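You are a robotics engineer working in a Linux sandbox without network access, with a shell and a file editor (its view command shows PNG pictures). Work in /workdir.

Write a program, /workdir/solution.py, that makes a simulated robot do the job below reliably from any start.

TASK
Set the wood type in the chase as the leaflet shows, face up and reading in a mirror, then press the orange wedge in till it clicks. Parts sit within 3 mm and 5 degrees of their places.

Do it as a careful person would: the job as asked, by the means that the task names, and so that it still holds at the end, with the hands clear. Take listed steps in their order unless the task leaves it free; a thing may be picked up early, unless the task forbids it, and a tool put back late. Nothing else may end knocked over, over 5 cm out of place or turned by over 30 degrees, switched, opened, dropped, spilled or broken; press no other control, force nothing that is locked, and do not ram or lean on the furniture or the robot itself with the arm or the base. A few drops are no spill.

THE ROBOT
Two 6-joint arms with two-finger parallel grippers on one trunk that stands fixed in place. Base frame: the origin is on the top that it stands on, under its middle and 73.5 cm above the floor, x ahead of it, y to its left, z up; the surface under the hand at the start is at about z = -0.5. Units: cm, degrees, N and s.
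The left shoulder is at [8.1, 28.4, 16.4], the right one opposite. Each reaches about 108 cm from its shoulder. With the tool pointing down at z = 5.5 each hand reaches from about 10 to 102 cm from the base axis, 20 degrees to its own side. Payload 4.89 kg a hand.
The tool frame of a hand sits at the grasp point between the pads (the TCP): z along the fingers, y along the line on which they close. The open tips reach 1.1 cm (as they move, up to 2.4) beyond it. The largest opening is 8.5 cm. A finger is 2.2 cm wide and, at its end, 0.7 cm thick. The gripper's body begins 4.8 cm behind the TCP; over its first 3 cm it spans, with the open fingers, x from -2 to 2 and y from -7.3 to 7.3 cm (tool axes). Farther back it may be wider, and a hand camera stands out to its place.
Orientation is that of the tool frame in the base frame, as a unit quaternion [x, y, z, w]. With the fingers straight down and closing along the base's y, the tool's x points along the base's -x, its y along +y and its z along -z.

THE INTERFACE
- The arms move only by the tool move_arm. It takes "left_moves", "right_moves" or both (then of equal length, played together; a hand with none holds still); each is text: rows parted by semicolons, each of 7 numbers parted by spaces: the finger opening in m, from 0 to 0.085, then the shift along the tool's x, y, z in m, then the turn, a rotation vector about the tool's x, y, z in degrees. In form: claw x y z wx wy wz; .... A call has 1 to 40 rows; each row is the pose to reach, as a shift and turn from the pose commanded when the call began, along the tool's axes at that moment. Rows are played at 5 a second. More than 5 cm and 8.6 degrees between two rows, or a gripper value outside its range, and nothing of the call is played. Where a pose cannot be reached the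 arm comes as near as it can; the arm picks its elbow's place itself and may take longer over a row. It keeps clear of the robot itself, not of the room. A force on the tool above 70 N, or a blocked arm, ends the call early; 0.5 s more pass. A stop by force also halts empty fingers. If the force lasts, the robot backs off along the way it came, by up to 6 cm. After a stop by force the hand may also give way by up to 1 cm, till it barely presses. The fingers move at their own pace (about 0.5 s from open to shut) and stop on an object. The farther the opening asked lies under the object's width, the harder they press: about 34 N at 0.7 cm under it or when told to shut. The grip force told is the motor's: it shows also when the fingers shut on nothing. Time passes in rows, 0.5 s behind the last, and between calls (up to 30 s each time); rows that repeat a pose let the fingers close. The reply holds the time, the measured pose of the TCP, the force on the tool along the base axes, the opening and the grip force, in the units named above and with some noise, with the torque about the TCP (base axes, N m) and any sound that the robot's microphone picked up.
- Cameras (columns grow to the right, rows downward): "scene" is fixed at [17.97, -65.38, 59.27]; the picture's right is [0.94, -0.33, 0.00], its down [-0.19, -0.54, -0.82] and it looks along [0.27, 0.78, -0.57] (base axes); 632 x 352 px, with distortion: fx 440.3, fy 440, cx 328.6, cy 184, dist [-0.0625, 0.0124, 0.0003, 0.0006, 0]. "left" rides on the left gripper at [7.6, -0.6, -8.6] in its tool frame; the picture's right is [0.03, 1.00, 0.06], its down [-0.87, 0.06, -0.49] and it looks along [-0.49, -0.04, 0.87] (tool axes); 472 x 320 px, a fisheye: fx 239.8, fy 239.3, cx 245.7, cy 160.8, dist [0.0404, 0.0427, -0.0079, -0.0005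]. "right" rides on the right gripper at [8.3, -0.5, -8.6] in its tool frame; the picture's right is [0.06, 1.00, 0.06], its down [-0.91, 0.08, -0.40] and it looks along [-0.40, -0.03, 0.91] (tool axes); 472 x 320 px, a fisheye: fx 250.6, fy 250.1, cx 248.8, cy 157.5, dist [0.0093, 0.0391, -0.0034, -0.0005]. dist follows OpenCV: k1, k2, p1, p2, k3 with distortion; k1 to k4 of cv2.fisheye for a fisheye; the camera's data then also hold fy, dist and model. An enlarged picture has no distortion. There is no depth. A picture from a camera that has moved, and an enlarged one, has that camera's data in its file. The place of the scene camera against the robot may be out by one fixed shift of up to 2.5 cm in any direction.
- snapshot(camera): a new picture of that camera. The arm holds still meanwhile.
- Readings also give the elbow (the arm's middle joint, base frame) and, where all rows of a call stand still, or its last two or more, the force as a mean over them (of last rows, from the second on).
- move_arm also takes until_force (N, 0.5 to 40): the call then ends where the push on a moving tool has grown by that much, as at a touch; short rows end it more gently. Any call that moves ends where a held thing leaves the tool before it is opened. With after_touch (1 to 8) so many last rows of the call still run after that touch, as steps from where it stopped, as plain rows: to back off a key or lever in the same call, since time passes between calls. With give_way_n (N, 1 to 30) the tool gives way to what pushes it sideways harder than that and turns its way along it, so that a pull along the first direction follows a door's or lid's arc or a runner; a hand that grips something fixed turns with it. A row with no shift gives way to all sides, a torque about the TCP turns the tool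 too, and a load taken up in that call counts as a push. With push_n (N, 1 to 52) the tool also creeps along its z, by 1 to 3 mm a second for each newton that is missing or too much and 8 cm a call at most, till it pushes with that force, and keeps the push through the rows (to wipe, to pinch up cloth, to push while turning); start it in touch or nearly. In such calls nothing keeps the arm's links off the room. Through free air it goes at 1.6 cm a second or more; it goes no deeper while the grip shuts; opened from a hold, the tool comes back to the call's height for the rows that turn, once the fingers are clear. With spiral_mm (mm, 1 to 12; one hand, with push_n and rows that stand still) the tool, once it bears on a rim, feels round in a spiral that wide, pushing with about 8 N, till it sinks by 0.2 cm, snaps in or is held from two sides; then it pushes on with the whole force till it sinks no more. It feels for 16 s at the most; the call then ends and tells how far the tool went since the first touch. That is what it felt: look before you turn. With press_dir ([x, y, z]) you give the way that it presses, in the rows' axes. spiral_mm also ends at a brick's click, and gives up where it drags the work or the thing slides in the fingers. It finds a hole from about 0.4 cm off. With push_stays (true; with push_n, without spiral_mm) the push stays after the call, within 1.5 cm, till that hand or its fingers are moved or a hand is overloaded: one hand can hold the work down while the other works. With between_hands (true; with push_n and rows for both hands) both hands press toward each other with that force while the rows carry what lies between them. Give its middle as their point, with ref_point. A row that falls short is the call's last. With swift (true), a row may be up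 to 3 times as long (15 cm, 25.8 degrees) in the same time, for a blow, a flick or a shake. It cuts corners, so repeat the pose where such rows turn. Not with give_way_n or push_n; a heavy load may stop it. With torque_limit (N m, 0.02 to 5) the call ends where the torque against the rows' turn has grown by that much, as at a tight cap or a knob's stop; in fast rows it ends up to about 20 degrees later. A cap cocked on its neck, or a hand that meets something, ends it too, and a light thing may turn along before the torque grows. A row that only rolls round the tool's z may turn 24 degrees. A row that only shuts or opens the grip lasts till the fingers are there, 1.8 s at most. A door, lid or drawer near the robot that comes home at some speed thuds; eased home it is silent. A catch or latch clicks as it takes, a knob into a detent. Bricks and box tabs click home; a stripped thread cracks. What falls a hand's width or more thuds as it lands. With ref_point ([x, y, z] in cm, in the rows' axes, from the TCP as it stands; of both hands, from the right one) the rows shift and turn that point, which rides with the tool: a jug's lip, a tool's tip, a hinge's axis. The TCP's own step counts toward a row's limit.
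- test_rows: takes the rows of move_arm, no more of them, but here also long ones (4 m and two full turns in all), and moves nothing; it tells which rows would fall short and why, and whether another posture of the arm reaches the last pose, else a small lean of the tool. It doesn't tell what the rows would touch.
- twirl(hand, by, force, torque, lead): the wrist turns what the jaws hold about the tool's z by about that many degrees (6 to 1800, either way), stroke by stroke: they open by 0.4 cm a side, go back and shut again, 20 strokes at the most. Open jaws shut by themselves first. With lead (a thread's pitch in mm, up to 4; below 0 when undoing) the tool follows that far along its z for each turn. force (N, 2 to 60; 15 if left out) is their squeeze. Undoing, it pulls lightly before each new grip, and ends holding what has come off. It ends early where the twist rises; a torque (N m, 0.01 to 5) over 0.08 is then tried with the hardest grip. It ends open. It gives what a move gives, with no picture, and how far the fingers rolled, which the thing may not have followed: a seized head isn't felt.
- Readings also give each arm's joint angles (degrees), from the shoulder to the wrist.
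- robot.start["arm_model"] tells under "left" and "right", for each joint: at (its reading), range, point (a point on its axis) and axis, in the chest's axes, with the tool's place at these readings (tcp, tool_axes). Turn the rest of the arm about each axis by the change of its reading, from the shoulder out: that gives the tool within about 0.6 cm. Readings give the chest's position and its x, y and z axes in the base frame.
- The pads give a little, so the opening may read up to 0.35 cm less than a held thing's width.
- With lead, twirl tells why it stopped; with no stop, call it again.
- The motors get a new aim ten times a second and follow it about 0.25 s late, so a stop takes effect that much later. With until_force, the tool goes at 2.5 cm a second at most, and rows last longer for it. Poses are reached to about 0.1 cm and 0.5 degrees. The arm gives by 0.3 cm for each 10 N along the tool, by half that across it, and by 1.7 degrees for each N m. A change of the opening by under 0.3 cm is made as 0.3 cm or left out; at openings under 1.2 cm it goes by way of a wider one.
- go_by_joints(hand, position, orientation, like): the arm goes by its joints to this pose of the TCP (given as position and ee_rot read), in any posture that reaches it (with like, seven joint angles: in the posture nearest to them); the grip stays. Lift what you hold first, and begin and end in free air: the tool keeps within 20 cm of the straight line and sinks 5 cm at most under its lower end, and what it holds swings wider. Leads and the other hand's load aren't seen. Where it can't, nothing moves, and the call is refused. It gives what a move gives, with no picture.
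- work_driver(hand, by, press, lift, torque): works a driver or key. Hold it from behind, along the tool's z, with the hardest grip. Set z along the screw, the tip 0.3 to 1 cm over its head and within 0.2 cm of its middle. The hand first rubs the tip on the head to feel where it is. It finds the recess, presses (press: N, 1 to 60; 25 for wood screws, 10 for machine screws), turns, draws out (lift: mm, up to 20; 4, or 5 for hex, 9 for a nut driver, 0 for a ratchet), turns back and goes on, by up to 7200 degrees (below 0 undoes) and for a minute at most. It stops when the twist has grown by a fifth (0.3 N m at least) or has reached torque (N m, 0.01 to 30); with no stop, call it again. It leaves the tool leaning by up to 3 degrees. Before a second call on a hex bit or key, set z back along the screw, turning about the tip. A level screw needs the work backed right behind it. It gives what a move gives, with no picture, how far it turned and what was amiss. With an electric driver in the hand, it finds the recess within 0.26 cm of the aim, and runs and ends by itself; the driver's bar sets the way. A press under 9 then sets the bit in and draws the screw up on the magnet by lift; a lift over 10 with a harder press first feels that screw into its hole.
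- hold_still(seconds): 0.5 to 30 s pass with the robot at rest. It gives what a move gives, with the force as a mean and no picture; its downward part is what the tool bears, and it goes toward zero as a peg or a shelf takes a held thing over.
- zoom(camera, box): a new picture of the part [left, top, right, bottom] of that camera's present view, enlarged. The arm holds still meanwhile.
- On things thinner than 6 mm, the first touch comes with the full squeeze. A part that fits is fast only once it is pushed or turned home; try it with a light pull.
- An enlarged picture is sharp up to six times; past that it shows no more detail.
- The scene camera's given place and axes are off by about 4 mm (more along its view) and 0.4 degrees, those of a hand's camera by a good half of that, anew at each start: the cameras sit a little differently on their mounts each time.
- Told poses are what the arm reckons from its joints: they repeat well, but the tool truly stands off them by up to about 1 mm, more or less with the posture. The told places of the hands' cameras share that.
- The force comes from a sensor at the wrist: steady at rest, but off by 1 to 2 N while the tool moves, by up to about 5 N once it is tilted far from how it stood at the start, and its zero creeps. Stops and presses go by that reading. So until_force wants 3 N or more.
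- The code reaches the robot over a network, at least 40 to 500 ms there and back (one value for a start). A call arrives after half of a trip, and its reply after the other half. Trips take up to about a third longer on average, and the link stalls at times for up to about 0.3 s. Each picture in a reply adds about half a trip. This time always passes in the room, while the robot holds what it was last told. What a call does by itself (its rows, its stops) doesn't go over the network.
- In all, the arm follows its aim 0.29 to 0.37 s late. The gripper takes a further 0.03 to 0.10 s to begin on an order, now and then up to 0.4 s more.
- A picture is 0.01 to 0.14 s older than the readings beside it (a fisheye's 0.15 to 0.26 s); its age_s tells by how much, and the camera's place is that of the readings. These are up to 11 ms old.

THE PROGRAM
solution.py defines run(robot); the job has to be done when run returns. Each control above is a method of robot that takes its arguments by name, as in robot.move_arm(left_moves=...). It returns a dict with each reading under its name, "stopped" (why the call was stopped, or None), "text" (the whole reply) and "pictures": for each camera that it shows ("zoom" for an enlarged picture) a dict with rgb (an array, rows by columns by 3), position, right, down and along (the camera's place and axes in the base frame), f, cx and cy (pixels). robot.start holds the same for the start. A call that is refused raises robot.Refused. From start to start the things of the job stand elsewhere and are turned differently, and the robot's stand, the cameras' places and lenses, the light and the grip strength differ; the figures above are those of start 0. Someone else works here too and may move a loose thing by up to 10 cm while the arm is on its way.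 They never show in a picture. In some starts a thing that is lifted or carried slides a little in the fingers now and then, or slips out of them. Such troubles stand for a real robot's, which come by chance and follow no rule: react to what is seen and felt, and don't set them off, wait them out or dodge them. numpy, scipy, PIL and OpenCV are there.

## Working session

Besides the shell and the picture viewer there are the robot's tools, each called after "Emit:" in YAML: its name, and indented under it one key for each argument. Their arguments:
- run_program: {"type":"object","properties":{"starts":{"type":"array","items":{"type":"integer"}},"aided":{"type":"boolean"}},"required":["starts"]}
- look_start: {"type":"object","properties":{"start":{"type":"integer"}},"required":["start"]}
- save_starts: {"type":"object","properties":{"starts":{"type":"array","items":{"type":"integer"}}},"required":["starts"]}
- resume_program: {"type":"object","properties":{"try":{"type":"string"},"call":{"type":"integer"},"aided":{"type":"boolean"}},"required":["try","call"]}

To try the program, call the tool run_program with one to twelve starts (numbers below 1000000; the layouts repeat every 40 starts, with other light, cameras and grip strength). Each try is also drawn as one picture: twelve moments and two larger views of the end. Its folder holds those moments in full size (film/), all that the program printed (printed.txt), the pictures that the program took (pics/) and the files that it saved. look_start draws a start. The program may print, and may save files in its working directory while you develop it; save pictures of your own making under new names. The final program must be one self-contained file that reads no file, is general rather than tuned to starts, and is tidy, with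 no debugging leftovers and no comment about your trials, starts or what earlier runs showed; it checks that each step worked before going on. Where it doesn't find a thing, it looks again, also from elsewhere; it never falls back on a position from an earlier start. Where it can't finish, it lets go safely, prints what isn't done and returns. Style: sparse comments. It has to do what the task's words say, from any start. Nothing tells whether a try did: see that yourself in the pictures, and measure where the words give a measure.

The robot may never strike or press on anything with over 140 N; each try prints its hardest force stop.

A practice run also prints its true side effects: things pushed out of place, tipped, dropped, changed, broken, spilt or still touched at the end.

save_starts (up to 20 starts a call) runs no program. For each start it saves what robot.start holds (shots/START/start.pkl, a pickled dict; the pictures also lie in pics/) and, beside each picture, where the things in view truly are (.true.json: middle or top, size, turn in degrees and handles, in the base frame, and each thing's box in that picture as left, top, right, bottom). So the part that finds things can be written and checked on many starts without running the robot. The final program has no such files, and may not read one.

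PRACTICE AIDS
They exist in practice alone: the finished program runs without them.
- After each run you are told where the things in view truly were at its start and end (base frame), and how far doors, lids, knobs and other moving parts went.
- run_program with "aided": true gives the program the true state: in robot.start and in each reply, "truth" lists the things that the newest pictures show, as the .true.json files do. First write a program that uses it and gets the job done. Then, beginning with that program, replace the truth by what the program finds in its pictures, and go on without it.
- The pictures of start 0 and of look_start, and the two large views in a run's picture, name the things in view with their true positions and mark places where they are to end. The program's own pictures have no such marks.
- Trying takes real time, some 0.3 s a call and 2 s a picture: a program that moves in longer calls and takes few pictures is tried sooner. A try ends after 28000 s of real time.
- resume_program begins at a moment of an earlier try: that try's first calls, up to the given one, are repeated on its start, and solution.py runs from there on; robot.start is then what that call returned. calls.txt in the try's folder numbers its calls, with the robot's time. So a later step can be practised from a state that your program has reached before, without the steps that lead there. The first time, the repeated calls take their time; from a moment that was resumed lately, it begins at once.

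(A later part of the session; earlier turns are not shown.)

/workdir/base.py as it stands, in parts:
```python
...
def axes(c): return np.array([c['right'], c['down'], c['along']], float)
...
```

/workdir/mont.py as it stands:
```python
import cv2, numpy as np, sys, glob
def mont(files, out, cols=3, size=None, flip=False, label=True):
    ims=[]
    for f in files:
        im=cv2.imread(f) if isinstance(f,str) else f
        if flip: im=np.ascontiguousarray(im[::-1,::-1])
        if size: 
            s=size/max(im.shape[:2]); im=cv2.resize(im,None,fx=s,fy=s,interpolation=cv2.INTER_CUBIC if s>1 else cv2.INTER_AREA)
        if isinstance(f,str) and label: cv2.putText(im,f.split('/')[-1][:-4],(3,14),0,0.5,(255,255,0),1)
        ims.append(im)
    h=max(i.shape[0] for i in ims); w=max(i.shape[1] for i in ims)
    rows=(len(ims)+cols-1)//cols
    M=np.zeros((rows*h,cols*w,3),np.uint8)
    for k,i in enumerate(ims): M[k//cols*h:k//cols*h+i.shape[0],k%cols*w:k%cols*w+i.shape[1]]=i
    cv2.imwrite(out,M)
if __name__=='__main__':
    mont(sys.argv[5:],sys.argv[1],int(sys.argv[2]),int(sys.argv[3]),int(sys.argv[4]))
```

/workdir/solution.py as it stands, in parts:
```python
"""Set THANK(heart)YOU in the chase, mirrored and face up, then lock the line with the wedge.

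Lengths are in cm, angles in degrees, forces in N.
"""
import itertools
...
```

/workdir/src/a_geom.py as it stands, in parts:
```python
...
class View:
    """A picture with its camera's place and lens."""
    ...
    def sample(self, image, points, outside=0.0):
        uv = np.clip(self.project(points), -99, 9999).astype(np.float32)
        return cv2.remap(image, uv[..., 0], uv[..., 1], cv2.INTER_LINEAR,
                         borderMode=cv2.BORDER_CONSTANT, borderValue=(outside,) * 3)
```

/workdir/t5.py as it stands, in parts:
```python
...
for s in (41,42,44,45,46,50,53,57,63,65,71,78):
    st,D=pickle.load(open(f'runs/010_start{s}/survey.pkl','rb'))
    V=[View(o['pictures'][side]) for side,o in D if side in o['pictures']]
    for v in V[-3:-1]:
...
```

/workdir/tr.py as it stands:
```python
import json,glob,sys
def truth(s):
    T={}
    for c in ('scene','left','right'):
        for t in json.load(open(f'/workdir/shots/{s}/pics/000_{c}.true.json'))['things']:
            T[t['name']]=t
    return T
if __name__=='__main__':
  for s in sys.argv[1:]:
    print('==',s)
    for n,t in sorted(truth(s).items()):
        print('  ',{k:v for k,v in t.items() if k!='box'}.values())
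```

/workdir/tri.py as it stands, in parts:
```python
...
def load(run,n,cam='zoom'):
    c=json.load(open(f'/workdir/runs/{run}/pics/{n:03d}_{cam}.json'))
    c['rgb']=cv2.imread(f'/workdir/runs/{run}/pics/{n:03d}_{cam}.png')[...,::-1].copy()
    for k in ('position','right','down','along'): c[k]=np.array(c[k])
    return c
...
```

View /workdir/v/m1.png

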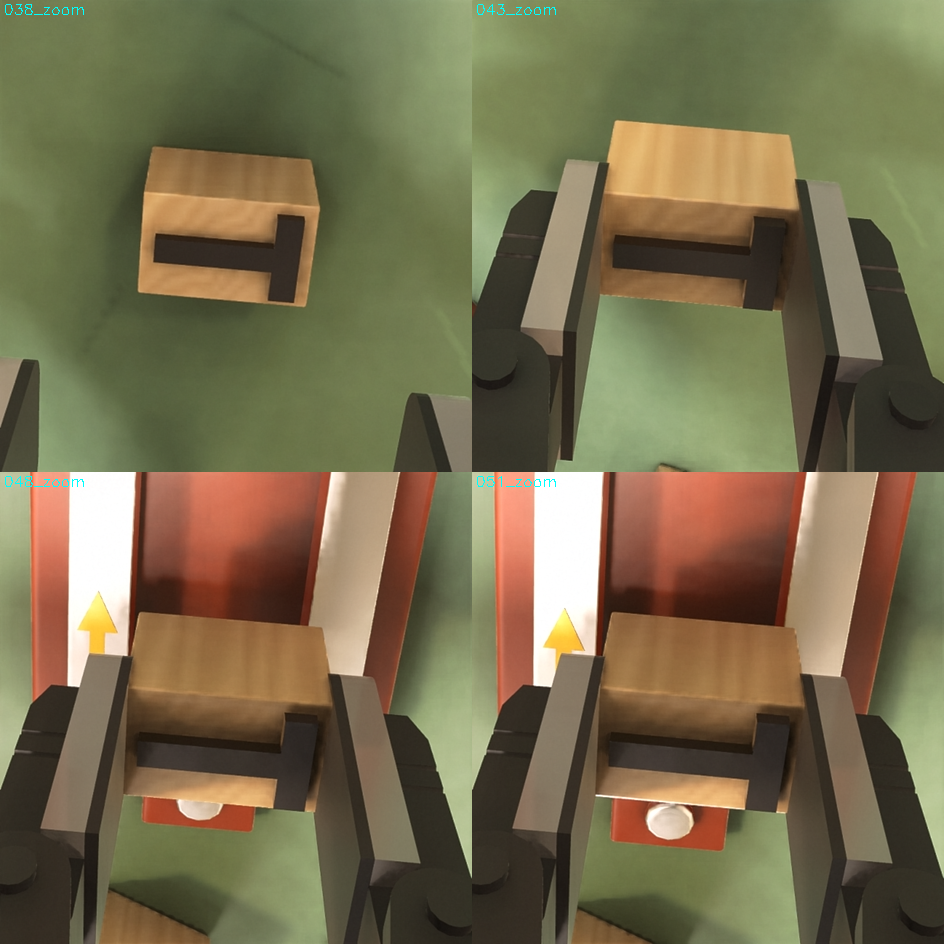

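```bash
cd /workdir && python3 - <<'E'
import pickle,glob,numpy as np
for s in range(0,40,3):
    st=pickle.load(open(f'shots/{s}/start.pkl','rb'))
    o=[]
    for side in ('left','right'):
        m=st['arm_model'][side]; P=np.array(m['point']); A=np.array(m['axis'])
        v=A[1]; 
        o.append((side[0],P[0,:2].tolist(),[round(float((P[k]-P[0])@v),1) for k in (1,3,4,5,6)],np.round(st[side+'_position']).tolist(),np.round(st[side+'_joint angles']).astype(int).tolist()))
    print(s,*o)
E
cat > maps.py <<'E'
import pickle,sys,numpy as np,cv2
exec(open('src/a_geom.py').read())
from mont import mont
ims=[]
xs=np.arange(95,-15,-.33); ys=np.arange(105,-70,-.33)
G=np.stack([*np.meshgrid(xs,ys,indexing='ij'),np.full((len(xs),len(ys)),-.5)],-1)
for s in sys.argv[1:]:
    st,D=pickle.load(open(f'runs/010_start{s}/survey.pkl','rb'))
    acc=np.zeros(G.shape); best=np.full(G.shape[:2],-9.)
    for side,r in D:
        if side not in r['pictures']: continue
        v=View(r['pictures'][side]); f=np.log(cv2.GaussianBlur(v.rgb.astype(np.float32),(0,0),1.2)+8)
        g=f[...,1]-.75*f[...,0]-.25*f[...,2]
        gs=v.sample(g,G,-9); c=v.sample(v.rgb,G); k=gs>best; acc[k]=c[k]; best[k]=gs[k]
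    im=np.ascontiguousarray(acc[...,::-1].astype(np.uint8))
    for y in range(-60,101,20): cv2.putText(im,str(y),(int((105-y)/.33)-8,12),0,.35,(0,255,255))
    for x in range(0,91,20): cv2.putText(im,str(x),(0,int((95-x)/.33)+4),0,.35,(0,255,255))
    ims.append(im)
mont(ims,'v/m1.png',2)
E
python3 maps.py 41 44 46 53 71 78
```

```text
0 ('l', [6.0, 42.0], [-13.8, -0.7, -0.7, -13.4, -13.4], [60.0, 37.0, 31.0], [-9, 4, 0, 91, 95, 90, -9]) ('r', [6.0, -42.0], [13.8, 0.7, 0.7, 13.4, 13.4], [62.0, -11.0, 25.0], [16, 19, 0, 81, 100, 90, 16])
3 ('l', [6.0, 42.0], [-13.8, -0.7, -0.7, -13.4, -13.4], [45.0, 33.0, 30.0], [-6, -15, 0, 109, 94, 90, -6]) ('r', [6.0, -42.0], [13.8, 0.7, 0.7, 13.4, 13.4], [56.0, -6.0, 33.0], [23, 15, 0, 75, 90, 90, 23])
6 ('l', [6.0, 42.0], [-13.8, -0.7, -0.7, -13.4, -13.4], [20.0, 80.0, 27.0], [-89, -14, 0, 113, 99, 90, -89]) ('r', [6.0, -42.0], [13.8, 0.7, 0.7, 13.4, 13.4], [56.0, 2.0, 31.0], [29, 22, 0, 70, 91, 90, 29])
9 ('l', [6.0, 42.0], [-13.8, -0.7, -0.7, -13.4, -13.4], [37.0, 42.0, 34.0], [-25, -29, 0, 113, 84, 90, -26]) ('r', [6.0, -42.0], [13.8, 0.7, 0.7, 13.4, 13.4], [47.0, -2.0, 28.0], [30, 10, 0, 90, 100, 90, 30])
12 ('l', [6.0, 42.0], [-13.8, -0.7, -0.7, -13.4, -13.4], [21.0, 92.0, 34.0], [-88, 2, 0, 90, 92, 90, -88]) ('r', [6.0, -42.0], [13.8, 0.7, 0.7, 13.4, 13.4], [38.0, 6.0, 29.0], [43, 10, 0, 87, 98, 90, 43])
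15 ('l', [6.0, 42.0], [-13.8, -0.7, -0.7, -13.4, -13.4], [40.0, 48.0, 34.0], [-32, -23, 0, 110, 86, 90, -32]) ('r', [6.0, -42.0], [13.8, 0.7, 0.7, 13.4, 13.4], [56.0, 1.0, 31.0], [29, 21, 0, 70, 91, 90, 29])
18 ('l', [6.0, 42.0], [-13.8, -0.7, -0.7, -13.4, -13.4], [35.0, 90.0, 34.0], [-73, 7, 0, 84, 91, 90, -72]) ('r', [6.0, -42.0], [13.8, 0.7, 0.7, 13.4, 13.4], [39.0, 5.0, 31.0], [42, 8, 0, 86, 94, 90, 42])
21 ('l', [6.0, 42.0], [-13.8, -0.7, -0.7, -13.4, -13.4], [33.0, 46.0, 30.0], [-38, -37, 0, 122, 84, 90, -38]) ('r', [6.0, -42.0], [13.8, 0.7, 0.7, 13.4, 13.4], [38.0, 6.0, 33.0], [43, 10, 0, 82, 92, 90, 43])
24 ('l', [6.0, 42.0], [-13.8, -0.7, -0.7, -13.4, -13.4], [45.0, 33.0, 23.0], [-7, -14, 0, 119, 105, 90, -7]) ('r', [6.0, -42.0], [13.8, 0.7, 0.7, 13.4, 13.4], [58.0, -12.0, 28.0], [17, 13, 0, 85, 98, 90, 17])
27 ('l', [6.0, 42.0], [-13.8, -0.7, -0.7, -13.4, -13.4], [33.0, 46.0, 24.0], [-38, -38, 0, 131, 93, 90, -38]) ('r', [6.0, -42.0], [13.8, 0.7, 0.7, 13.4, 13.4], [47.0, 3.0, 25.0], [35, 16, 0, 86, 102, 90, 35])
30 ('l', [6.0, 42.0], [-13.8, -0.7, -0.7, -13.4, -13.4], [50.0, 26.0, 34.0], [3, -6, 0, 97, 91, 90, 3]) ('r', [6.0, -42.0], [13.8, 0.7, 0.7, 13.4, 13.4], [53.0, -18.0, 23.0], [12, 5, 0, 102, 106, 90, 12])
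33 ('l', [6.0, 42.0], [-13.8, -0.7, -0.7, -13.4, -13.4], [51.0, 22.0, 30.0], [8, -2, 0, 98, 96, 90, 8]) ('r', [6.0, -42.0], [13.8, 0.7, 0.7, 13.4, 13.4], [53.0, -17.0, 24.0], [13, 6, 0, 100, 105, 90, 13])
36 ('l', [6.0, 42.0], [-13.8, -0.7, -0.7, -13.4, -13.4], [20.0, 79.0, 24.0], [-88, -15, 0, 118, 104, 90, -88]) ('r', [6.0, -42.0], [13.8, 0.7, 0.7, 13.4, 13.4], [47.0, 9.0, 31.0], [40, 20, 0, 71, 91, 90, 40])
39 ('l', [6.0, 42.0], [-13.8, -0.7, -0.7, -13.4, -13.4], [43.0, 36.0, 32.0], [-11, -19, 0, 110, 90, 90, -11]) ('r', [6.0, -42.0], [13.8, 0.7, 0.7, 13.4, 13.4], [55.0, -10.0, 31.0], [20, 11, 0, 82, 94, 90, 20])
```

View /workdir/v/m1.png

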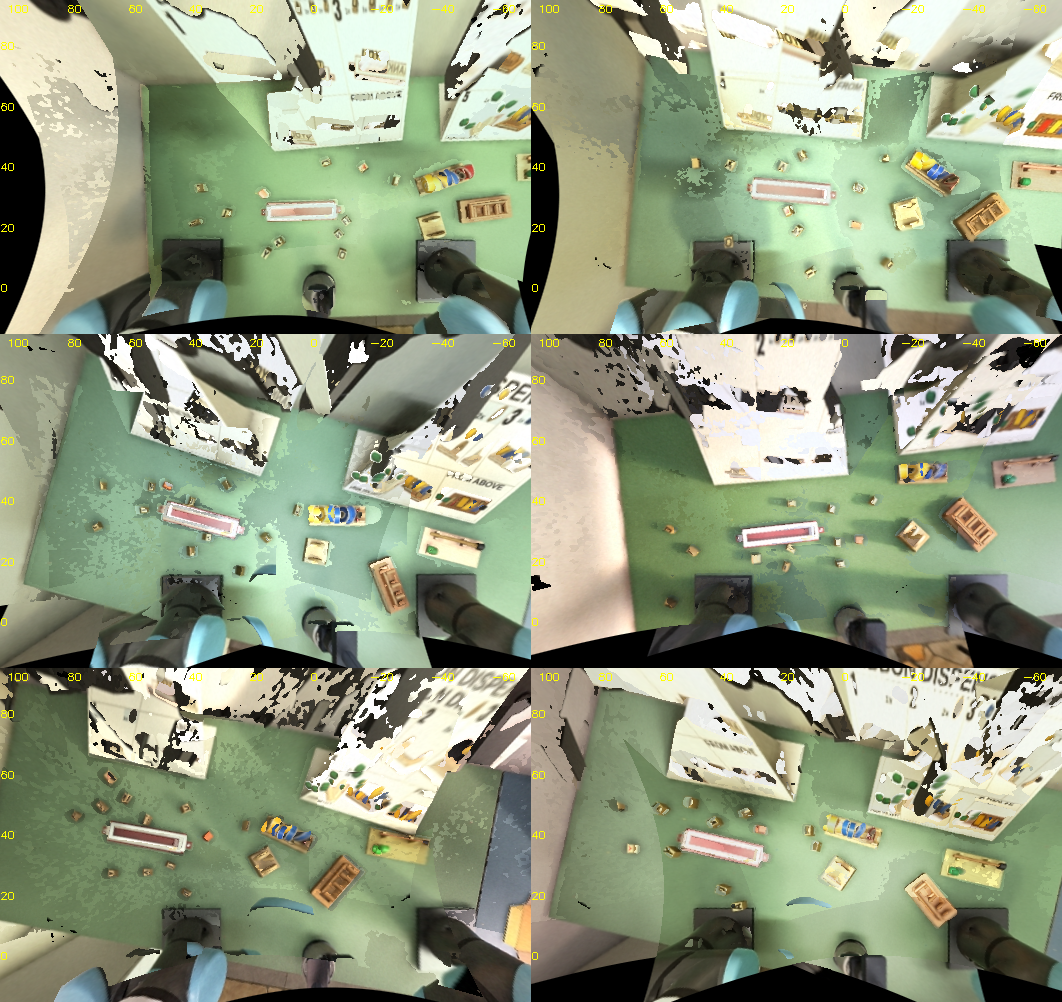

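```bash
cd /workdir && python3 - <<'E'
import pickle,numpy as np,cv2
from mont import mont
ims=[]
for s,k in ((41,3),(42,3),(44,1),(45,3),(46,1),(50,3),(53,1),(57,3),(63,3),(65,3),(71,1),(78,1)):
    st,D=pickle.load(open(f'runs/010_start{s}/survey.pkl','rb'))
    Z=[r['pictures']['zoom'] for side,r in D if 'zoom' in r['pictures']]
    ims.append(np.ascontiguousarray(Z[-4:][k]['rgb'][::-1,::-1,::-1]))
mont(ims,'v/m1.png',4,400)
E
```

```text
(no output)
```

View /workdir/v/m1.png

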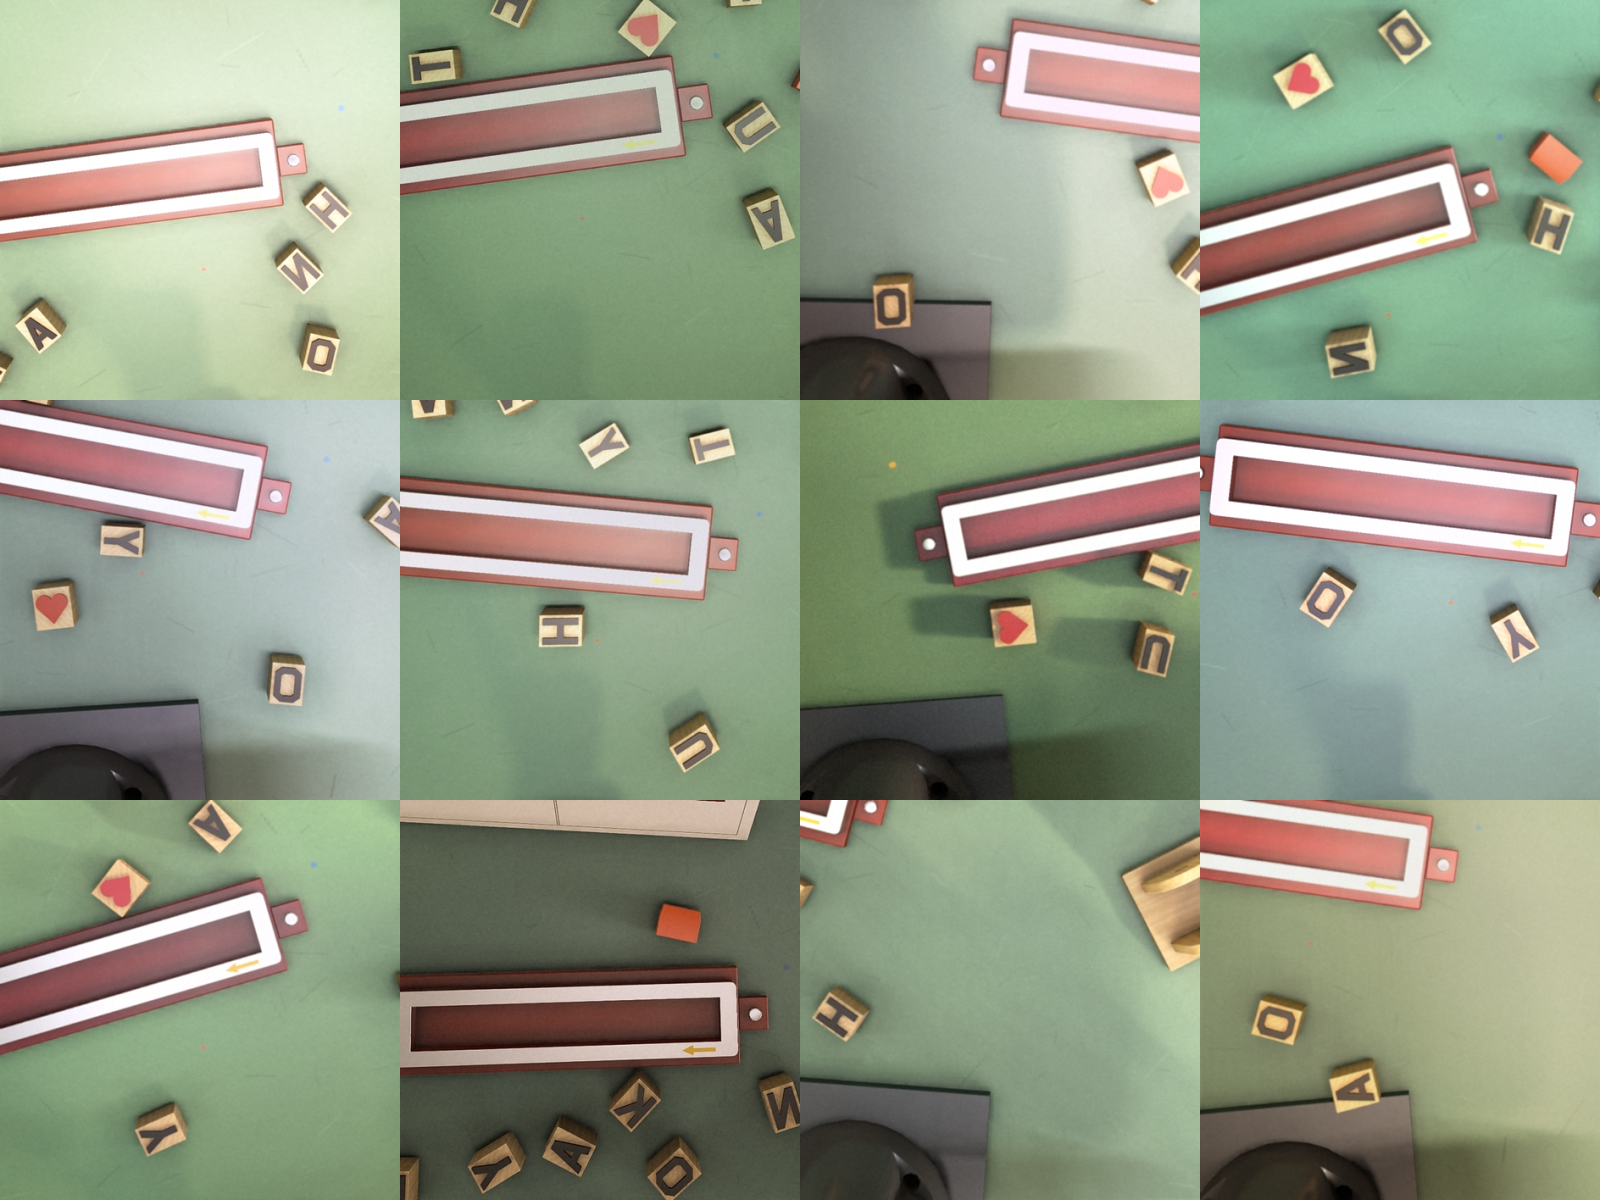

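```bash
cd /workdir && cp src/a_geom.py old_geom.py && sed -i "s#src/a_geom.py#old_geom.py#" maps.py && cat > src/a_geom.py <<'E'
"""Set THANK(heart)YOU in the chase, mirrored and face up, then lock the line with the wedge.

Lengths are in cm, angles in degrees, forces in N. Poses are 4 x 4 matrices in the base frame.
"""
import itertools

import cv2
import numpy as np
from numpy.linalg import inv
from scipy import ndimage
from scipy.optimize import least_squares
from scipy.spatial.transform import Rotation

UP = np.array([0.0, 0.0, 1.0])
DOWN = np.diag([-1.0, 1.0, -1.0, 1.0])


class Trouble(Exception):
    """A step that did not work."""


# ---------------------------------------------------------------- geometry

def frame(position=(0.0, 0.0, 0.0), rotation=np.eye(3)):
    shape = np.broadcast_shapes(np.shape(position)[:-1], np.shape(rotation)[:-2])
    pose = np.zeros(shape + (4, 4))
    pose[..., :3, :3], pose[..., :3, 3], pose[..., 3, 3] = rotation, position, 1.0
    return pose


def shift(x=0.0, y=0.0, z=0.0):
    return frame(np.stack(np.broadcast_arrays(x, y, z), -1))


def turn(axis, angle):
    return nudge(np.multiply.outer(angle, np.eye(6)['xyz'.index(axis) + 3]))


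def nudge(step):
    """The pose of a shift (3 numbers) and a rotation vector (3 more)."""
    step = np.asarray(step, float)
    return frame(step[..., :3], Rotation.from_rotvec(step[..., 3:], degrees=True).as_matrix())


def step_of(pose):
    spin = Rotation.from_matrix(pose[..., :3, :3]).as_rotvec(degrees=True)
    return np.concatenate([pose[..., :3, 3], spin], -1)


def origin(pose):
    return pose[..., :3, 3]


def carry(pose, points):
    points = np.asarray(points, float)
    moved = points @ np.swapaxes(pose[..., :3, :3], -1, -2)
    return moved + (origin(pose) if pose.ndim == 2 else origin(pose)[..., None, :])


def norm(v):
    return np.linalg.norm(v, axis=-1)


def unit(v):
    return v / (norm(v)[..., None] + 1e-12)


def wrap(angle):
    return (angle + 180.0) % 360.0 - 180.0


def bearing(v):
    return np.degrees(np.arctan2(v[..., 1], v[..., 0]))


def lattice(*axes):
    return np.stack(np.meshgrid(*axes, indexing='ij'), -1)


def around(reach, spacing):
    count = int(round(reach / spacing))
    return np.arange(-count, count + 1) * spacing


def box_distance(points, pose, half):
    excess = np.abs(carry(inv(pose), points)) - half
    return norm(np.maximum(excess, 0.0)) + np.minimum(excess.max(-1), 0.0)


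def hidden(eye, points, boxes):
    """Which points lie behind one of the boxes (pose, half size) as seen from the eye."""
    result = np.zeros(len(points), bool)
    for pose, half in boxes:
        start = carry(inv(pose), eye)
        ray = carry(inv(pose), points) - start + 1e-9
        limits = np.sort([(-half - start) / ray, (half - start) / ray], axis=0)
        result |= limits[0].max(-1) < np.minimum(limits[1].min(-1), 1.0)
    return result
E
cat > src/b_parts.py <<'E'


# ---------------------------------------------------------------- the parts at nominal size

def symmetric(*half):
    return list(half) + [(-x, y) for x, y in half[::-1] if x]


def heart_outline():
    lobe = np.radians(np.linspace(-42, 140, 8))
    return symmetric((0, -1.125), *zip(0.55 + 0.62 * np.cos(lobe), 0.435 + 0.62 * np.sin(lobe)), (0, 0.72))


# The leaflet's order, starting at the yellow arrow.
LINE = ['T', 'H', 'A', 'N', 'K', 'heart', 'Y', 'O', 'U']
WIDTHS = {'T': 2.0, 'H': 2.2, 'A': 2.3, 'N': 2.25, 'K': 2.15, 'heart': 2.7, 'Y': 2.1, 'O': 2.35, 'U': 2.05,
          'E': 1.95, 'L': 1.8, 'wedge': 1.6}
LENGTH, HEIGHT, RELIEF = 3.0, 2.3, 0.2
CHAMFER = (0.23, 0.7)
SLOT_LENGTH, SLOT_WIDTH, SLOT_DEPTH, RAIL, RIM_HEIGHT = 22.0, 3.13, 1.0, 1.15, 1.87

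# The mirrored faces as seen from above: outline counter-clockwise, then a hole clockwise.
GLYPHS = {
    'T': [symmetric((0.235, -1.26), (0.235, 0.8), (0.815, 0.8), (0.815, 1.26))],
    'H': [symmetric((0.44, -0.235), (0.44, -1.26), (0.905, -1.26), (0.905, 1.26), (0.44, 1.26), (0.44, 0.235))],
    'A': [symmetric((0.335, -0.795), (0.485, -1.26), (0.96, -1.26), (0.275, 1.26)),
          symmetric((0, 0.455), (0.215, -0.3))],
    'N': [[(0.93, -1.26), (0.93, 1.26), (0.39, 1.26), (-0.45, -0.36), (-0.45, 1.26),
           (-0.93, 1.26), (-0.93, -1.26), (-0.39, -1.26), (0.45, 0.36), (0.45, -1.26)]],
    'K': [[(0.89, -1.26), (0.89, 1.26), (0.42, 1.26), (0.42, 0.345), (-0.28, 1.26), (-0.89, 1.26),
           (-0.12, 0.265), (-0.89, -1.26), (-0.35, -1.26), (0.2, -0.155), (0.42, -0.435), (0.42, -1.26)]],
    'heart': [heart_outline()],
    'Y': [symmetric((0.235, -1.26), (0.235, -0.245), (0.855, 1.15), (0.855, 1.26), (0.405, 1.26), (0, 0.385))],
    'O': [symmetric((0.49, -1.26), (0.975, -0.87), (0.975, 0.87), (0.49, 1.26)),
          symmetric((0.3, 0.79), (0.49, 0.63), (0.49, -0.63), (0.3, -0.79))],
    'U': [symmetric((0.43, -1.26), (0.835, -0.875), (0.835, 1.26), (0.37, 1.26), (0.37, -0.655), (0.21, -0.8))],
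    'E': [[(0.76, -1.26), (0.76, 1.26), (-0.76, 1.26), (-0.76, 0.79), (0.33, 0.79), (0.33, 0.235), (-0.45, 0.235),
           (-0.45, -0.235), (0.33, -0.235), (0.33, -0.79), (-0.76, -0.79), (-0.76, -1.26)]],
    'L': [[(0.7, -1.26), (0.7, 1.26), (0.29, 1.26), (0.29, -0.78), (-0.7, -0.78), (-0.7, -1.26)]],
}
REVERSIBLE = ('H', 'N', 'O', 'wedge')


def ring(points):
    return zip(points, np.roll(points, -1, axis=0))


def rectangle(x, y, z):
    return np.array([[x, -y, z], [x, y, z], [-x, y, z], [-x, -y, z]], float)


def trace(edges, spacing, margin):
    """Points along straight edges, away from their ends, each with its edge's direction."""
    points, directions = [], []
    for a, b in edges:
        length = norm(b - a)
        count = int((length - 2 * margin) / spacing + 0.9)
        for k in range(count):
            points.append(a + unit(b - a) * (margin + (length - 2 * margin) * (k + 0.5) / count))
            directions.append(unit(b - a))
    return np.array(points), np.array(directions)


class Part:
    """A type block or the wedge: x across its width, y to the letter's top, z out of its face."""

    def __init__(self, name, scale, pose=None):
        self.name, self.scale, self.pose = name, scale, pose
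        self.half = scale * np.array([WIDTHS[name], LENGTH, HEIGHT]) / 2
        self.score = 0.0
        self.seated = False

    def box(self):
        return self.pose, self.half

    def half_height(self, pose):
        return np.abs(pose[..., 2, :3]) @ self.half

    def faces(self):
        x, y, z = self.half
        inset, rise = self.scale * np.array(CHAMFER)
        levels = [rectangle(x, y, -z), rectangle(x, y, z)]
        if self.name == 'wedge':
            levels[:1] = [rectangle(x - inset, y - inset, -z), rectangle(x, y, rise - z)]
        sides = [np.array([low[k - 1], low[k], high[k], high[k - 1]])
                 for low, high in zip(levels, levels[1:]) for k in range(4)]
        return sides + [levels[0][::-1], levels[-1]]

    def outline(self, eye):
        """The edges that an eye at this place of the part's frame sees."""
        edges = {}
        for face in self.faces():
            if unit(np.cross(face[1] - face[0], face[2] - face[1])) @ unit(eye - face[0]) > 0.06:
                edges.update({tuple(np.round(a + b, 3)): (a, b) for a, b in ring(face)})
        edges = list(edges.values())
        if unit(eye - UP * self.half[2])[2] > 0.35:
            for polygon in GLYPHS.get(self.name, []):
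                for a, b in ring(self.scale * np.array([(*p, HEIGHT / 2) for p in polygon])):
                    lift = UP * RELIEF * self.scale * (np.cross(b - a, UP) @ (eye - a) < 0)
                    edges.append((a + lift, b + lift))
        return trace(edges, 0.22, 0.08)


class Chase:
    """Its frame lies in the middle of the slot at rim height; the line starts at +x, letters point to +y."""

    def __init__(self, pose, scale):
        self.pose, self.scale = pose, scale

    @property
    def table(self):
        return self.pose[2, 3] - RIM_HEIGHT * self.scale

    def outline(self):
        return trace(ring(rectangle(SLOT_LENGTH / 2, SLOT_WIDTH / 2, 0.0)), 0.25, 0.2)

    def boxes(self):
        sizes = [(12.2, 2.75, RIM_HEIGHT), (12.5, 3.5, 0.85), (14.8, 1.2, 1.3)]
        return [(self.pose @ shift(z=self.scale * (z / 2 - RIM_HEIGHT)), self.scale * np.array([x, y, z / 2]))
                for x, y, z in sizes]

    def seat(self, name):
        """A part's place in the chase's frame."""
        if name == 'wedge':
            along = (SLOT_LENGTH + sum(WIDTHS[n] for n in LINE)) / 2
        else:
            along = sum(WIDTHS[n] for n in LINE[:LINE.index(name)]) + WIDTHS[name] / 2
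        return shift(self.scale * (SLOT_LENGTH / 2 - along), 0.0, self.scale * (HEIGHT / 2 - SLOT_DEPTH))
E
cat > src/c_see.py <<'E'


# ---------------------------------------------------------------- pictures

class View:
    """A picture of a hand camera, with the tool's pose when it was taken."""

    def __init__(self, data, tool, side):
        self.rgb = cv2.GaussianBlur(data['rgb'].astype(np.float32), (0, 0), 0.8)
        self.side, self.tool = side, tool
        told = frame(data['position'], np.transpose([data['right'], data['down'], data['along']]))
        self.bracket = inv(tool) @ told
        self.focal = np.array([data['f'], data.get('fy', data['f'])])
        self.centre = np.array([data['cx'], data['cy']])
        self.fisheye = data['dist'] if data.get('model') == 'fisheye' else None
        self.size = np.array(self.rgb.shape[1::-1])
        self.mount(np.eye(4))

    def mount(self, correction):
        """Corrects how the camera sits on the hand."""
        pose = self.tool @ self.bracket @ correction if False else self.tool @ correction @ self.bracket
        self.eye, self.inverse = origin(pose), inv(pose)
        return self

    def project(self, points):
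        q = carry(self.inverse, points)
        xy = q[..., :2] / np.maximum(q[..., 2:], 1e-3)
        if self.fisheye is not None:
            angle = np.minimum(np.arctan(norm(xy)), 1.4)[..., None]
            xy = unit(xy) * angle * np.polyval([*self.fisheye[::-1], 1.0], angle ** 2)
        return xy * self.focal + self.centre

    def shows(self, points, margin=3):
        pixels = self.project(points)
        return np.all((pixels >= margin) & (pixels <= self.size - 1 - margin), axis=-1)

    def resolution(self, point):
        """Pixels per cm."""
        return self.focal[0] / norm(point - self.eye)

    def smooth(self, point, blur):
        return cv2.GaussianBlur(self.rgb, (0, 0), max(0.3, blur * self.resolution(point)))

    def normals(self, points, directions):
        along = unit(self.project(points + 0.05 * directions) - self.project(points))
        return along[..., ::-1] * [1, -1]

    def logs(self):
        return np.log(cv2.GaussianBlur(self.rgb, (0, 0), 0.9) + 8.0)


def sample(image, pixels):
    flat = np.clip(pixels, -9, 9999).reshape(-1, 2).astype(np.float32)
    rows = np.resize(flat, (len(flat) // 1000 + 1, 1000, 2))
    values = cv2.remap(image, rows, None, cv2.INTER_LINEAR, borderMode=cv2.BORDER_REPLICATE)
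    return values.reshape(-1, *image.shape[2:])[:len(flat)].reshape(pixels.shape[:-1] + image.shape[2:])


def disc(radius):
    return (norm(lattice(around(radius, 1), around(radius, 1))) <= radius + 0.01).astype(np.uint8)


def tinted(colours, tint):
    return np.sqrt(colours + 10.0) if tint is None else (colours @ np.array(tint, np.float32))[..., None] / 16


def edge_support(view, points, directions, poses, tolerance, tint=None):
    """For each pose, how clearly (0 to 1) the picture shows edges along these points."""
    middle = origin(poses).mean(0)
    image = tinted(view.smooth(middle, tolerance / 2), tint)
    placed = carry(poses, points)
    pixels = view.project(placed)
    across = view.normals(placed, directions @ np.swapaxes(poses[:, :3, :3], 1, 2))
    across *= max(1.2, tolerance * view.resolution(middle))
    near, far = (sample(image, pixels + k * across) - sample(image, pixels - k * across) for k in (1, 2.2))
    strength = norm(near.reshape(len(poses), len(points), -1))
    sharpness = strength / np.maximum(norm(far.reshape(len(poses), len(points), -1)), strength + 1e-6)
    return np.mean(strength / (strength + 0.8) * sharpness * view.shows(placed), axis=1)


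def find_edges(view, points, directions, reach, tint=None):
    """The strongest edge near each point: its pixel, its normal and a weight (which turns pixels into cm)."""
    middle = points.mean(0)
    resolution = view.resolution(middle)
    image = tinted(view.smooth(middle, reach / 12), tint)
    pixels, normals = view.project(points), view.normals(points, directions)
    offsets = np.linspace(-1, 1, 33) * max(3.0, reach * resolution)
    line = pixels[:, None] + offsets[:, None] * normals[:, None]
    across = normals[:, None] * max(1.0, reach * resolution / 10)
    along = normals[:, None, ::-1] * [1, -1] * 0.06 * resolution
    change = sum(sample(image, line + across + k * along) - sample(image, line - across + k * along) for k in (-1, 0, 1))
    change = change.reshape(len(points), len(offsets), -1) / 3
    strength = norm(change) if tint is None else np.maximum(change[..., 0], 0.0)
    best = np.argmax(strength * (1 - 0.5 * np.linspace(-1, 1, 33) ** 2), axis=1)
    window = np.abs(np.arange(33) - best[:, None]) <= 4
    peak = strength[np.arange(len(points)), best]
    mass = np.maximum(strength - 0.7 * peak[:, None], 0.0) * window + 1e-9
    offset = mass @ offsets / mass.sum(1)
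    weight = peak / (peak + 0.5) * (np.abs(best - 16) < 16) * view.shows(points, 5)
    return pixels + offset[:, None] * normals, normals, weight / resolution


def fit(arrange, priors, reaches, tint=None):
    """Finds the corrections (zero at first, of about the priors' size) that lay model edges on picture edges.

    arrange(corrections) gives a list of (view, points, directions) in the base frame.
    Returns the corrections and the share of the points that then lie on an edge.
    """
    priors = np.array(priors, float)
    values = np.zeros(len(priors))

    def misses(x):
        return [np.sum((view.project(points) - pixels) * normals, -1) * weights
                for (view, points, _), (pixels, normals, weights) in zip(arrange(x * priors), found)]

    for reach in reaches:
        found = [find_edges(*item, reach, tint) for item in arrange(values * priors)]
        soft = reach / 6

        def residuals(x):
            miss = np.concatenate(misses(x)) / soft
            return np.concatenate([0.5 * np.sign(miss) * np.sqrt(np.log1p(miss ** 2)) * soft / 0.03, x])

        values = least_squares(residuals, values, max_nfev=12).x
    on_edge = [(np.abs(miss) < 0.035) & (weights * view.resolution(points.mean(0)) > 0.4)
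               for miss, (_, _, weights), (view, points, _) in zip(misses(values), found, arrange(values * priors))]
    return values * priors, np.mean(np.concatenate(on_edge))


def fit_part(view, part, guesses, priors, screens=()):
    """The part's pose, from the best of the guesses, and its share of matching edge points.

    The priors tell how freely it may shift along and turn about the guess's own axes.
    """
    def visible(pose):
        points, directions = part.outline(carry(inv(pose), view.eye))
        keep = view.shows(carry(pose, points), 6) & ~hidden(view.eye, carry(pose, points), screens)
        return points[keep], directions[keep], keep.mean()

    pose = guesses[len(guesses) // 2]
    points, directions, share = visible(pose)
    if share < 0.3:
        return pose, 0.0
    pose = guesses[np.argmax(edge_support(view, points, directions, guesses, 0.1))]
    points, directions, share = visible(pose)
    if share < 0.3:
        return pose, 0.0

    def arrange(step):
        moved = pose @ nudge(step)
        return [(view, carry(moved, points), directions @ moved[:3, :3].T)]

    step, support = fit(arrange, priors, (0.25, 0.15, 0.1))
    return pose @ nudge(step), support


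def glyph_templates(scale, cell):
    """Each letter block's top at every 10 degrees: masks, and patterns of zero mean and unit length."""
    size, fine = 2 * int(2.0 * scale / cell) + 1, 4
    keys, masks, patterns = [], [], []
    for name, angle in itertools.product(GLYPHS, range(0, 360, 10)):
        top = rectangle(WIDTHS[name] / 2 - 0.03, LENGTH / 2 - 0.03, 0.0)[:, :2]
        layers = []
        for polygons in ([top], [top] + GLYPHS[name]):
            canvas = np.zeros((size * fine, size * fine), np.uint8)
            corners = [np.array(p) @ turn('z', angle)[:2, :2].T * scale / cell * fine + (size * fine - 1) / 2
                       for p in polygons]
            cv2.fillPoly(canvas, [np.round(c[:, ::-1] * 16).astype(np.int32) for c in corners], 1, shift=4)
            layers.append(cv2.resize(canvas.astype(np.float32), (size, size), interpolation=cv2.INTER_AREA).ravel())
        mask = (layers[0] > 0.7).astype(np.float32)
        keys.append((name, angle))
        masks.append(mask / mask.sum())
        patterns.append(unit(mask * (layers[1] - layers[1] @ masks[-1])) / np.sqrt(mask.sum()))
    return size, keys, np.transpose(masks), np.transpose(patterns).astype(np.float32)


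class Finder:
    """Finds blocks that lie face up, and orange things of the wedge's size."""
    CELL = 0.16

    def __init__(self, chase):
        self.chase = chase
        self.size, self.keys, self.masks, self.patterns = glyph_templates(chase.scale, self.CELL)

    def plan_view(self, view, height):
        """The picture laid on a level plane, with the plane's points and where it is valid."""
        coarse = lattice(np.arange(-6, 85, 2.0), np.arange(-70, 105, 2.0), [self.chase.table + height])[:, :, 0]
        seen = coarse[view.shows(coarse) & (unit(view.eye - coarse)[..., 2] > 0.5)]
        if len(seen) < 4:
            return None
        low, high = seen.min(0) - 2, seen.max(0) + 2
        points = lattice(*(np.arange(low[k], high[k], self.CELL) for k in (0, 1)), seen[:1, 2])[:, :, 0]
        colours = sample(view.smooth(np.median(seen, 0), self.CELL / 3), view.project(points))
        return colours, points, cv2.erode(view.shows(points).astype(np.uint8), disc(1.3 / self.CELL)) > 0

    def letters(self, view):
        """(score, name, pose) of each letter in view."""
        scale = self.chase.scale
        plan = self.plan_view(view, scale * (HEIGHT + RELIEF / 2))
        if plan is None:
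            return []
        colours, points, valid = plan
        ink = colours @ np.float32([0, 1, -0.5])
        mean = cv2.blur(colours, (15, 15))
        spread = np.sqrt(np.maximum(cv2.blur(ink ** 2, (11, 11)) - cv2.blur(ink, (11, 11)) ** 2, 0))
        woody = (mean[..., 0] > 0.98 * mean[..., 1]) & (mean[..., 0] > 1.03 * mean[..., 2])
        cells = np.argwhere(valid & woody & (spread > 0.05 * mean[..., 1] + 1))
        windows = np.lib.stride_tricks.sliding_window_view(np.pad(ink, self.size // 2, 'edge'), (self.size,) * 2)
        best, which = np.zeros(ink.shape, np.float32), np.zeros(ink.shape, int)
        for start in range(0, len(cells), 4000):
            index = tuple(cells[start:start + 4000].T)
            patches = windows[index].reshape(-1, self.size ** 2)
            variance = patches ** 2 @ self.masks - (patches @ self.masks) ** 2
            scores = patches @ self.patterns / np.sqrt(np.maximum(variance, 0) + 4)
            best[index], which[index] = scores.max(1), scores.argmax(1)
        found = []
        for cell in map(tuple, np.argwhere((best > 0.7) & (best == cv2.dilate(best, disc(2.0 / self.CELL))))):
            name, angle = self.keys[which[cell]]
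            pose = shift(*points[cell][:2], self.chase.table + scale * HEIGHT / 2) @ turn('z', angle)
            found.append((float(best[cell]), name, pose))
        return found

    def red_spots(self, view):
        """(contrast, place) of each spot that is much redder than the ring around it."""
        plan = self.plan_view(view, 1.3 * self.chase.scale)
        if plan is None:
            return []
        colours, points, valid = plan
        red = np.log((colours[..., 0] + 8) / (colours[..., 1] + 8))
        outer = disc(3.4 / self.CELL).astype(np.float32)
        outer[cv2.erode(outer, disc(0.5 / self.CELL), borderValue=0) > 0] = 0
        core = cv2.erode(red, disc(0.75 / self.CELL))
        contrast = cv2.GaussianBlur(core - cv2.filter2D(red, -1, outer / outer.sum()), (0, 0), 3) * valid * (core > 0.25)
        peaks = (contrast > 0.4) & (contrast == cv2.dilate(contrast, disc(3.0 / self.CELL)))
        return [(float(contrast[cell]), points[cell]) for cell in map(tuple, np.argwhere(peaks))]
E
sed -i 's/pose = self.tool @ self.bracket @ correction if False else self.tool @ correction @ self.bracket/pose = self.tool @ correction @ self.bracket/' src/c_see.py
cat > dev.py <<'E'
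import glob,pickle,time,sys,json
exec(''.join(open(f).read() for f in sorted(glob.glob('/workdir/src/[a-e]_*.py'))))
from tr import truth
from mont import mont
def tool_of(r,side): return frame(r[side+'_position'],Rotation.from_quat(r[side+'_ee_rot']).as_matrix())
def survey(s):
    st,D=pickle.load(open(f'/workdir/runs/010_start{s}/survey.pkl','rb'))
    W=[View(r['pictures'][side],tool_of(r,side),side) for side,r in D if 'zoom' not in r['pictures']]
    Z=[View(r['pictures']['zoom'],tool_of(r,side),side) for side,r in D if 'zoom' in r['pictures']]
    return st,W,Z
def tparts(s):
    o={}
    for n,t in truth(s%40).items():
        k={'heart type block':'heart','lock wedge':'wedge'}.get(n) or (n.split()[1].upper() if n.startswith('letter') else None)
        if k: o[k]=t
    return o
SURV=(41,42,44,45,46,50,53,57,63,65,71,78)
def draw(view,items,size=None):
    im=np.ascontiguousarray(np.clip(view.rgb,0,255).astype(np.uint8)[...,::-1])
    for pts in items:
        for u in view.project(pts): cv2.circle(im,tuple(np.round(np.clip(u,-999,999)*16).astype(int)),14,(255,255,0),-1,cv2.LINE_AA,4)
    return im
E
python3 - <<'E'
from dev import *
print(tparts(41)['T'])
for s in SURV:
    st,W,Z=survey(s); T=tparts(s); t=T['T']
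    v=list(t.values()); 
    table=[x for k,x in t.items() if 'z' in k or 'bottom' in k or 'span' in k]
    sc=np.mean([T[n]['size'][1] for n in LINE if n in T])/3 if 'size' in t else 1
    print(s,t); break
E
```

```text
{'name': 'letter t type block', 'centre': [24.8, 30.3, 0.1], 'size': [1.9, 2.8, 2.2], 'yaw': 73.0, 'tilt': 0, 'foot_top_z': [-0.9, 1.2], 'box': [367, -3, 395, 25]}Traceback (most recent call last):
  File "<stdin>", line 4, in <module>
  File "/workdir/dev.py", line 8, in survey
    W=[View(r['pictures'][side],tool_of(r,side),side) for side,r in D if 'zoom' not in r['pictures']]
                                ~~~~~~~^^^^^^^^
  File "/workdir/dev.py", line 5, in tool_of
    def tool_of(r,side): return frame(r[side+'_position'],Rotation.from_quat(r[side+'_ee_rot']).as_matrix())
                                      ~^^^^^^^^^^^^^^^^^^
KeyError: 'left_position'
```

```bash
cd /workdir && python3 - <<'E'
import pickle
st,D=pickle.load(open('runs/010_start41/survey.pkl','rb'))
for side,r in D[:2]:
    print(side,{k:(v if k!='pictures' else {a:{x:y for x,y in b.items() if x!='rgb'} for a,b in v.items()}) for k,v in r.items()})
print({x:y for x,y in st['pictures']['left'].items() if x!='rgb'})
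E
```

```text
left {'stopped': None, 'text': 'taken', 'taken': '', 'pictures': {'left': {'position': array([29.69, 30.67, 45.62]), 'right': array([-0.0234,  0.9994, -0.0264]), 'down': array([0.9292, 0.0316, 0.3684]), 'along': array([ 0.3689, -0.0159, -0.9293]), 'f': 257.4, 'cx': 243.9, 'cy': 156.0, 'fy': 256.9, 'dist': array([-0.044 ,  0.0333, -0.0104, -0.0005]), 'model': 'fisheye', 'age_s': 0.165}}}
left {'stopped': None, 'text': '2.83 times; it has an f, cx and cy of its own', '2.83 times; it has an f, cx and cy of its own': '', 'pictures': {'zoom': {'position': array([29.69, 30.68, 45.61]), 'right': array([-0.0234,  0.9993, -0.0265]), 'down': array([0.9292, 0.0316, 0.3684]), 'along': array([ 0.3689, -0.016 , -0.9293]), 'f': 729.5, 'cx': 233.7, 'cy': 361.9, 'age_s': 0.179}}}
{'position': array([26.45, 44.82, 40.38]), 'right': array([-0.0226,  0.9995, -0.0222]), 'down': array([0.9298, 0.0293, 0.3671]), 'along': array([ 0.3676, -0.0124, -0.9299]), 'f': 257.4, 'cx': 243.9, 'cy': 156.0, 'fy': 256.9, 'dist': array([-0.044 ,  0.0333, -0.0104, -0.0005]), 'model': 'fisheye', 'age_s': 0.163}
```

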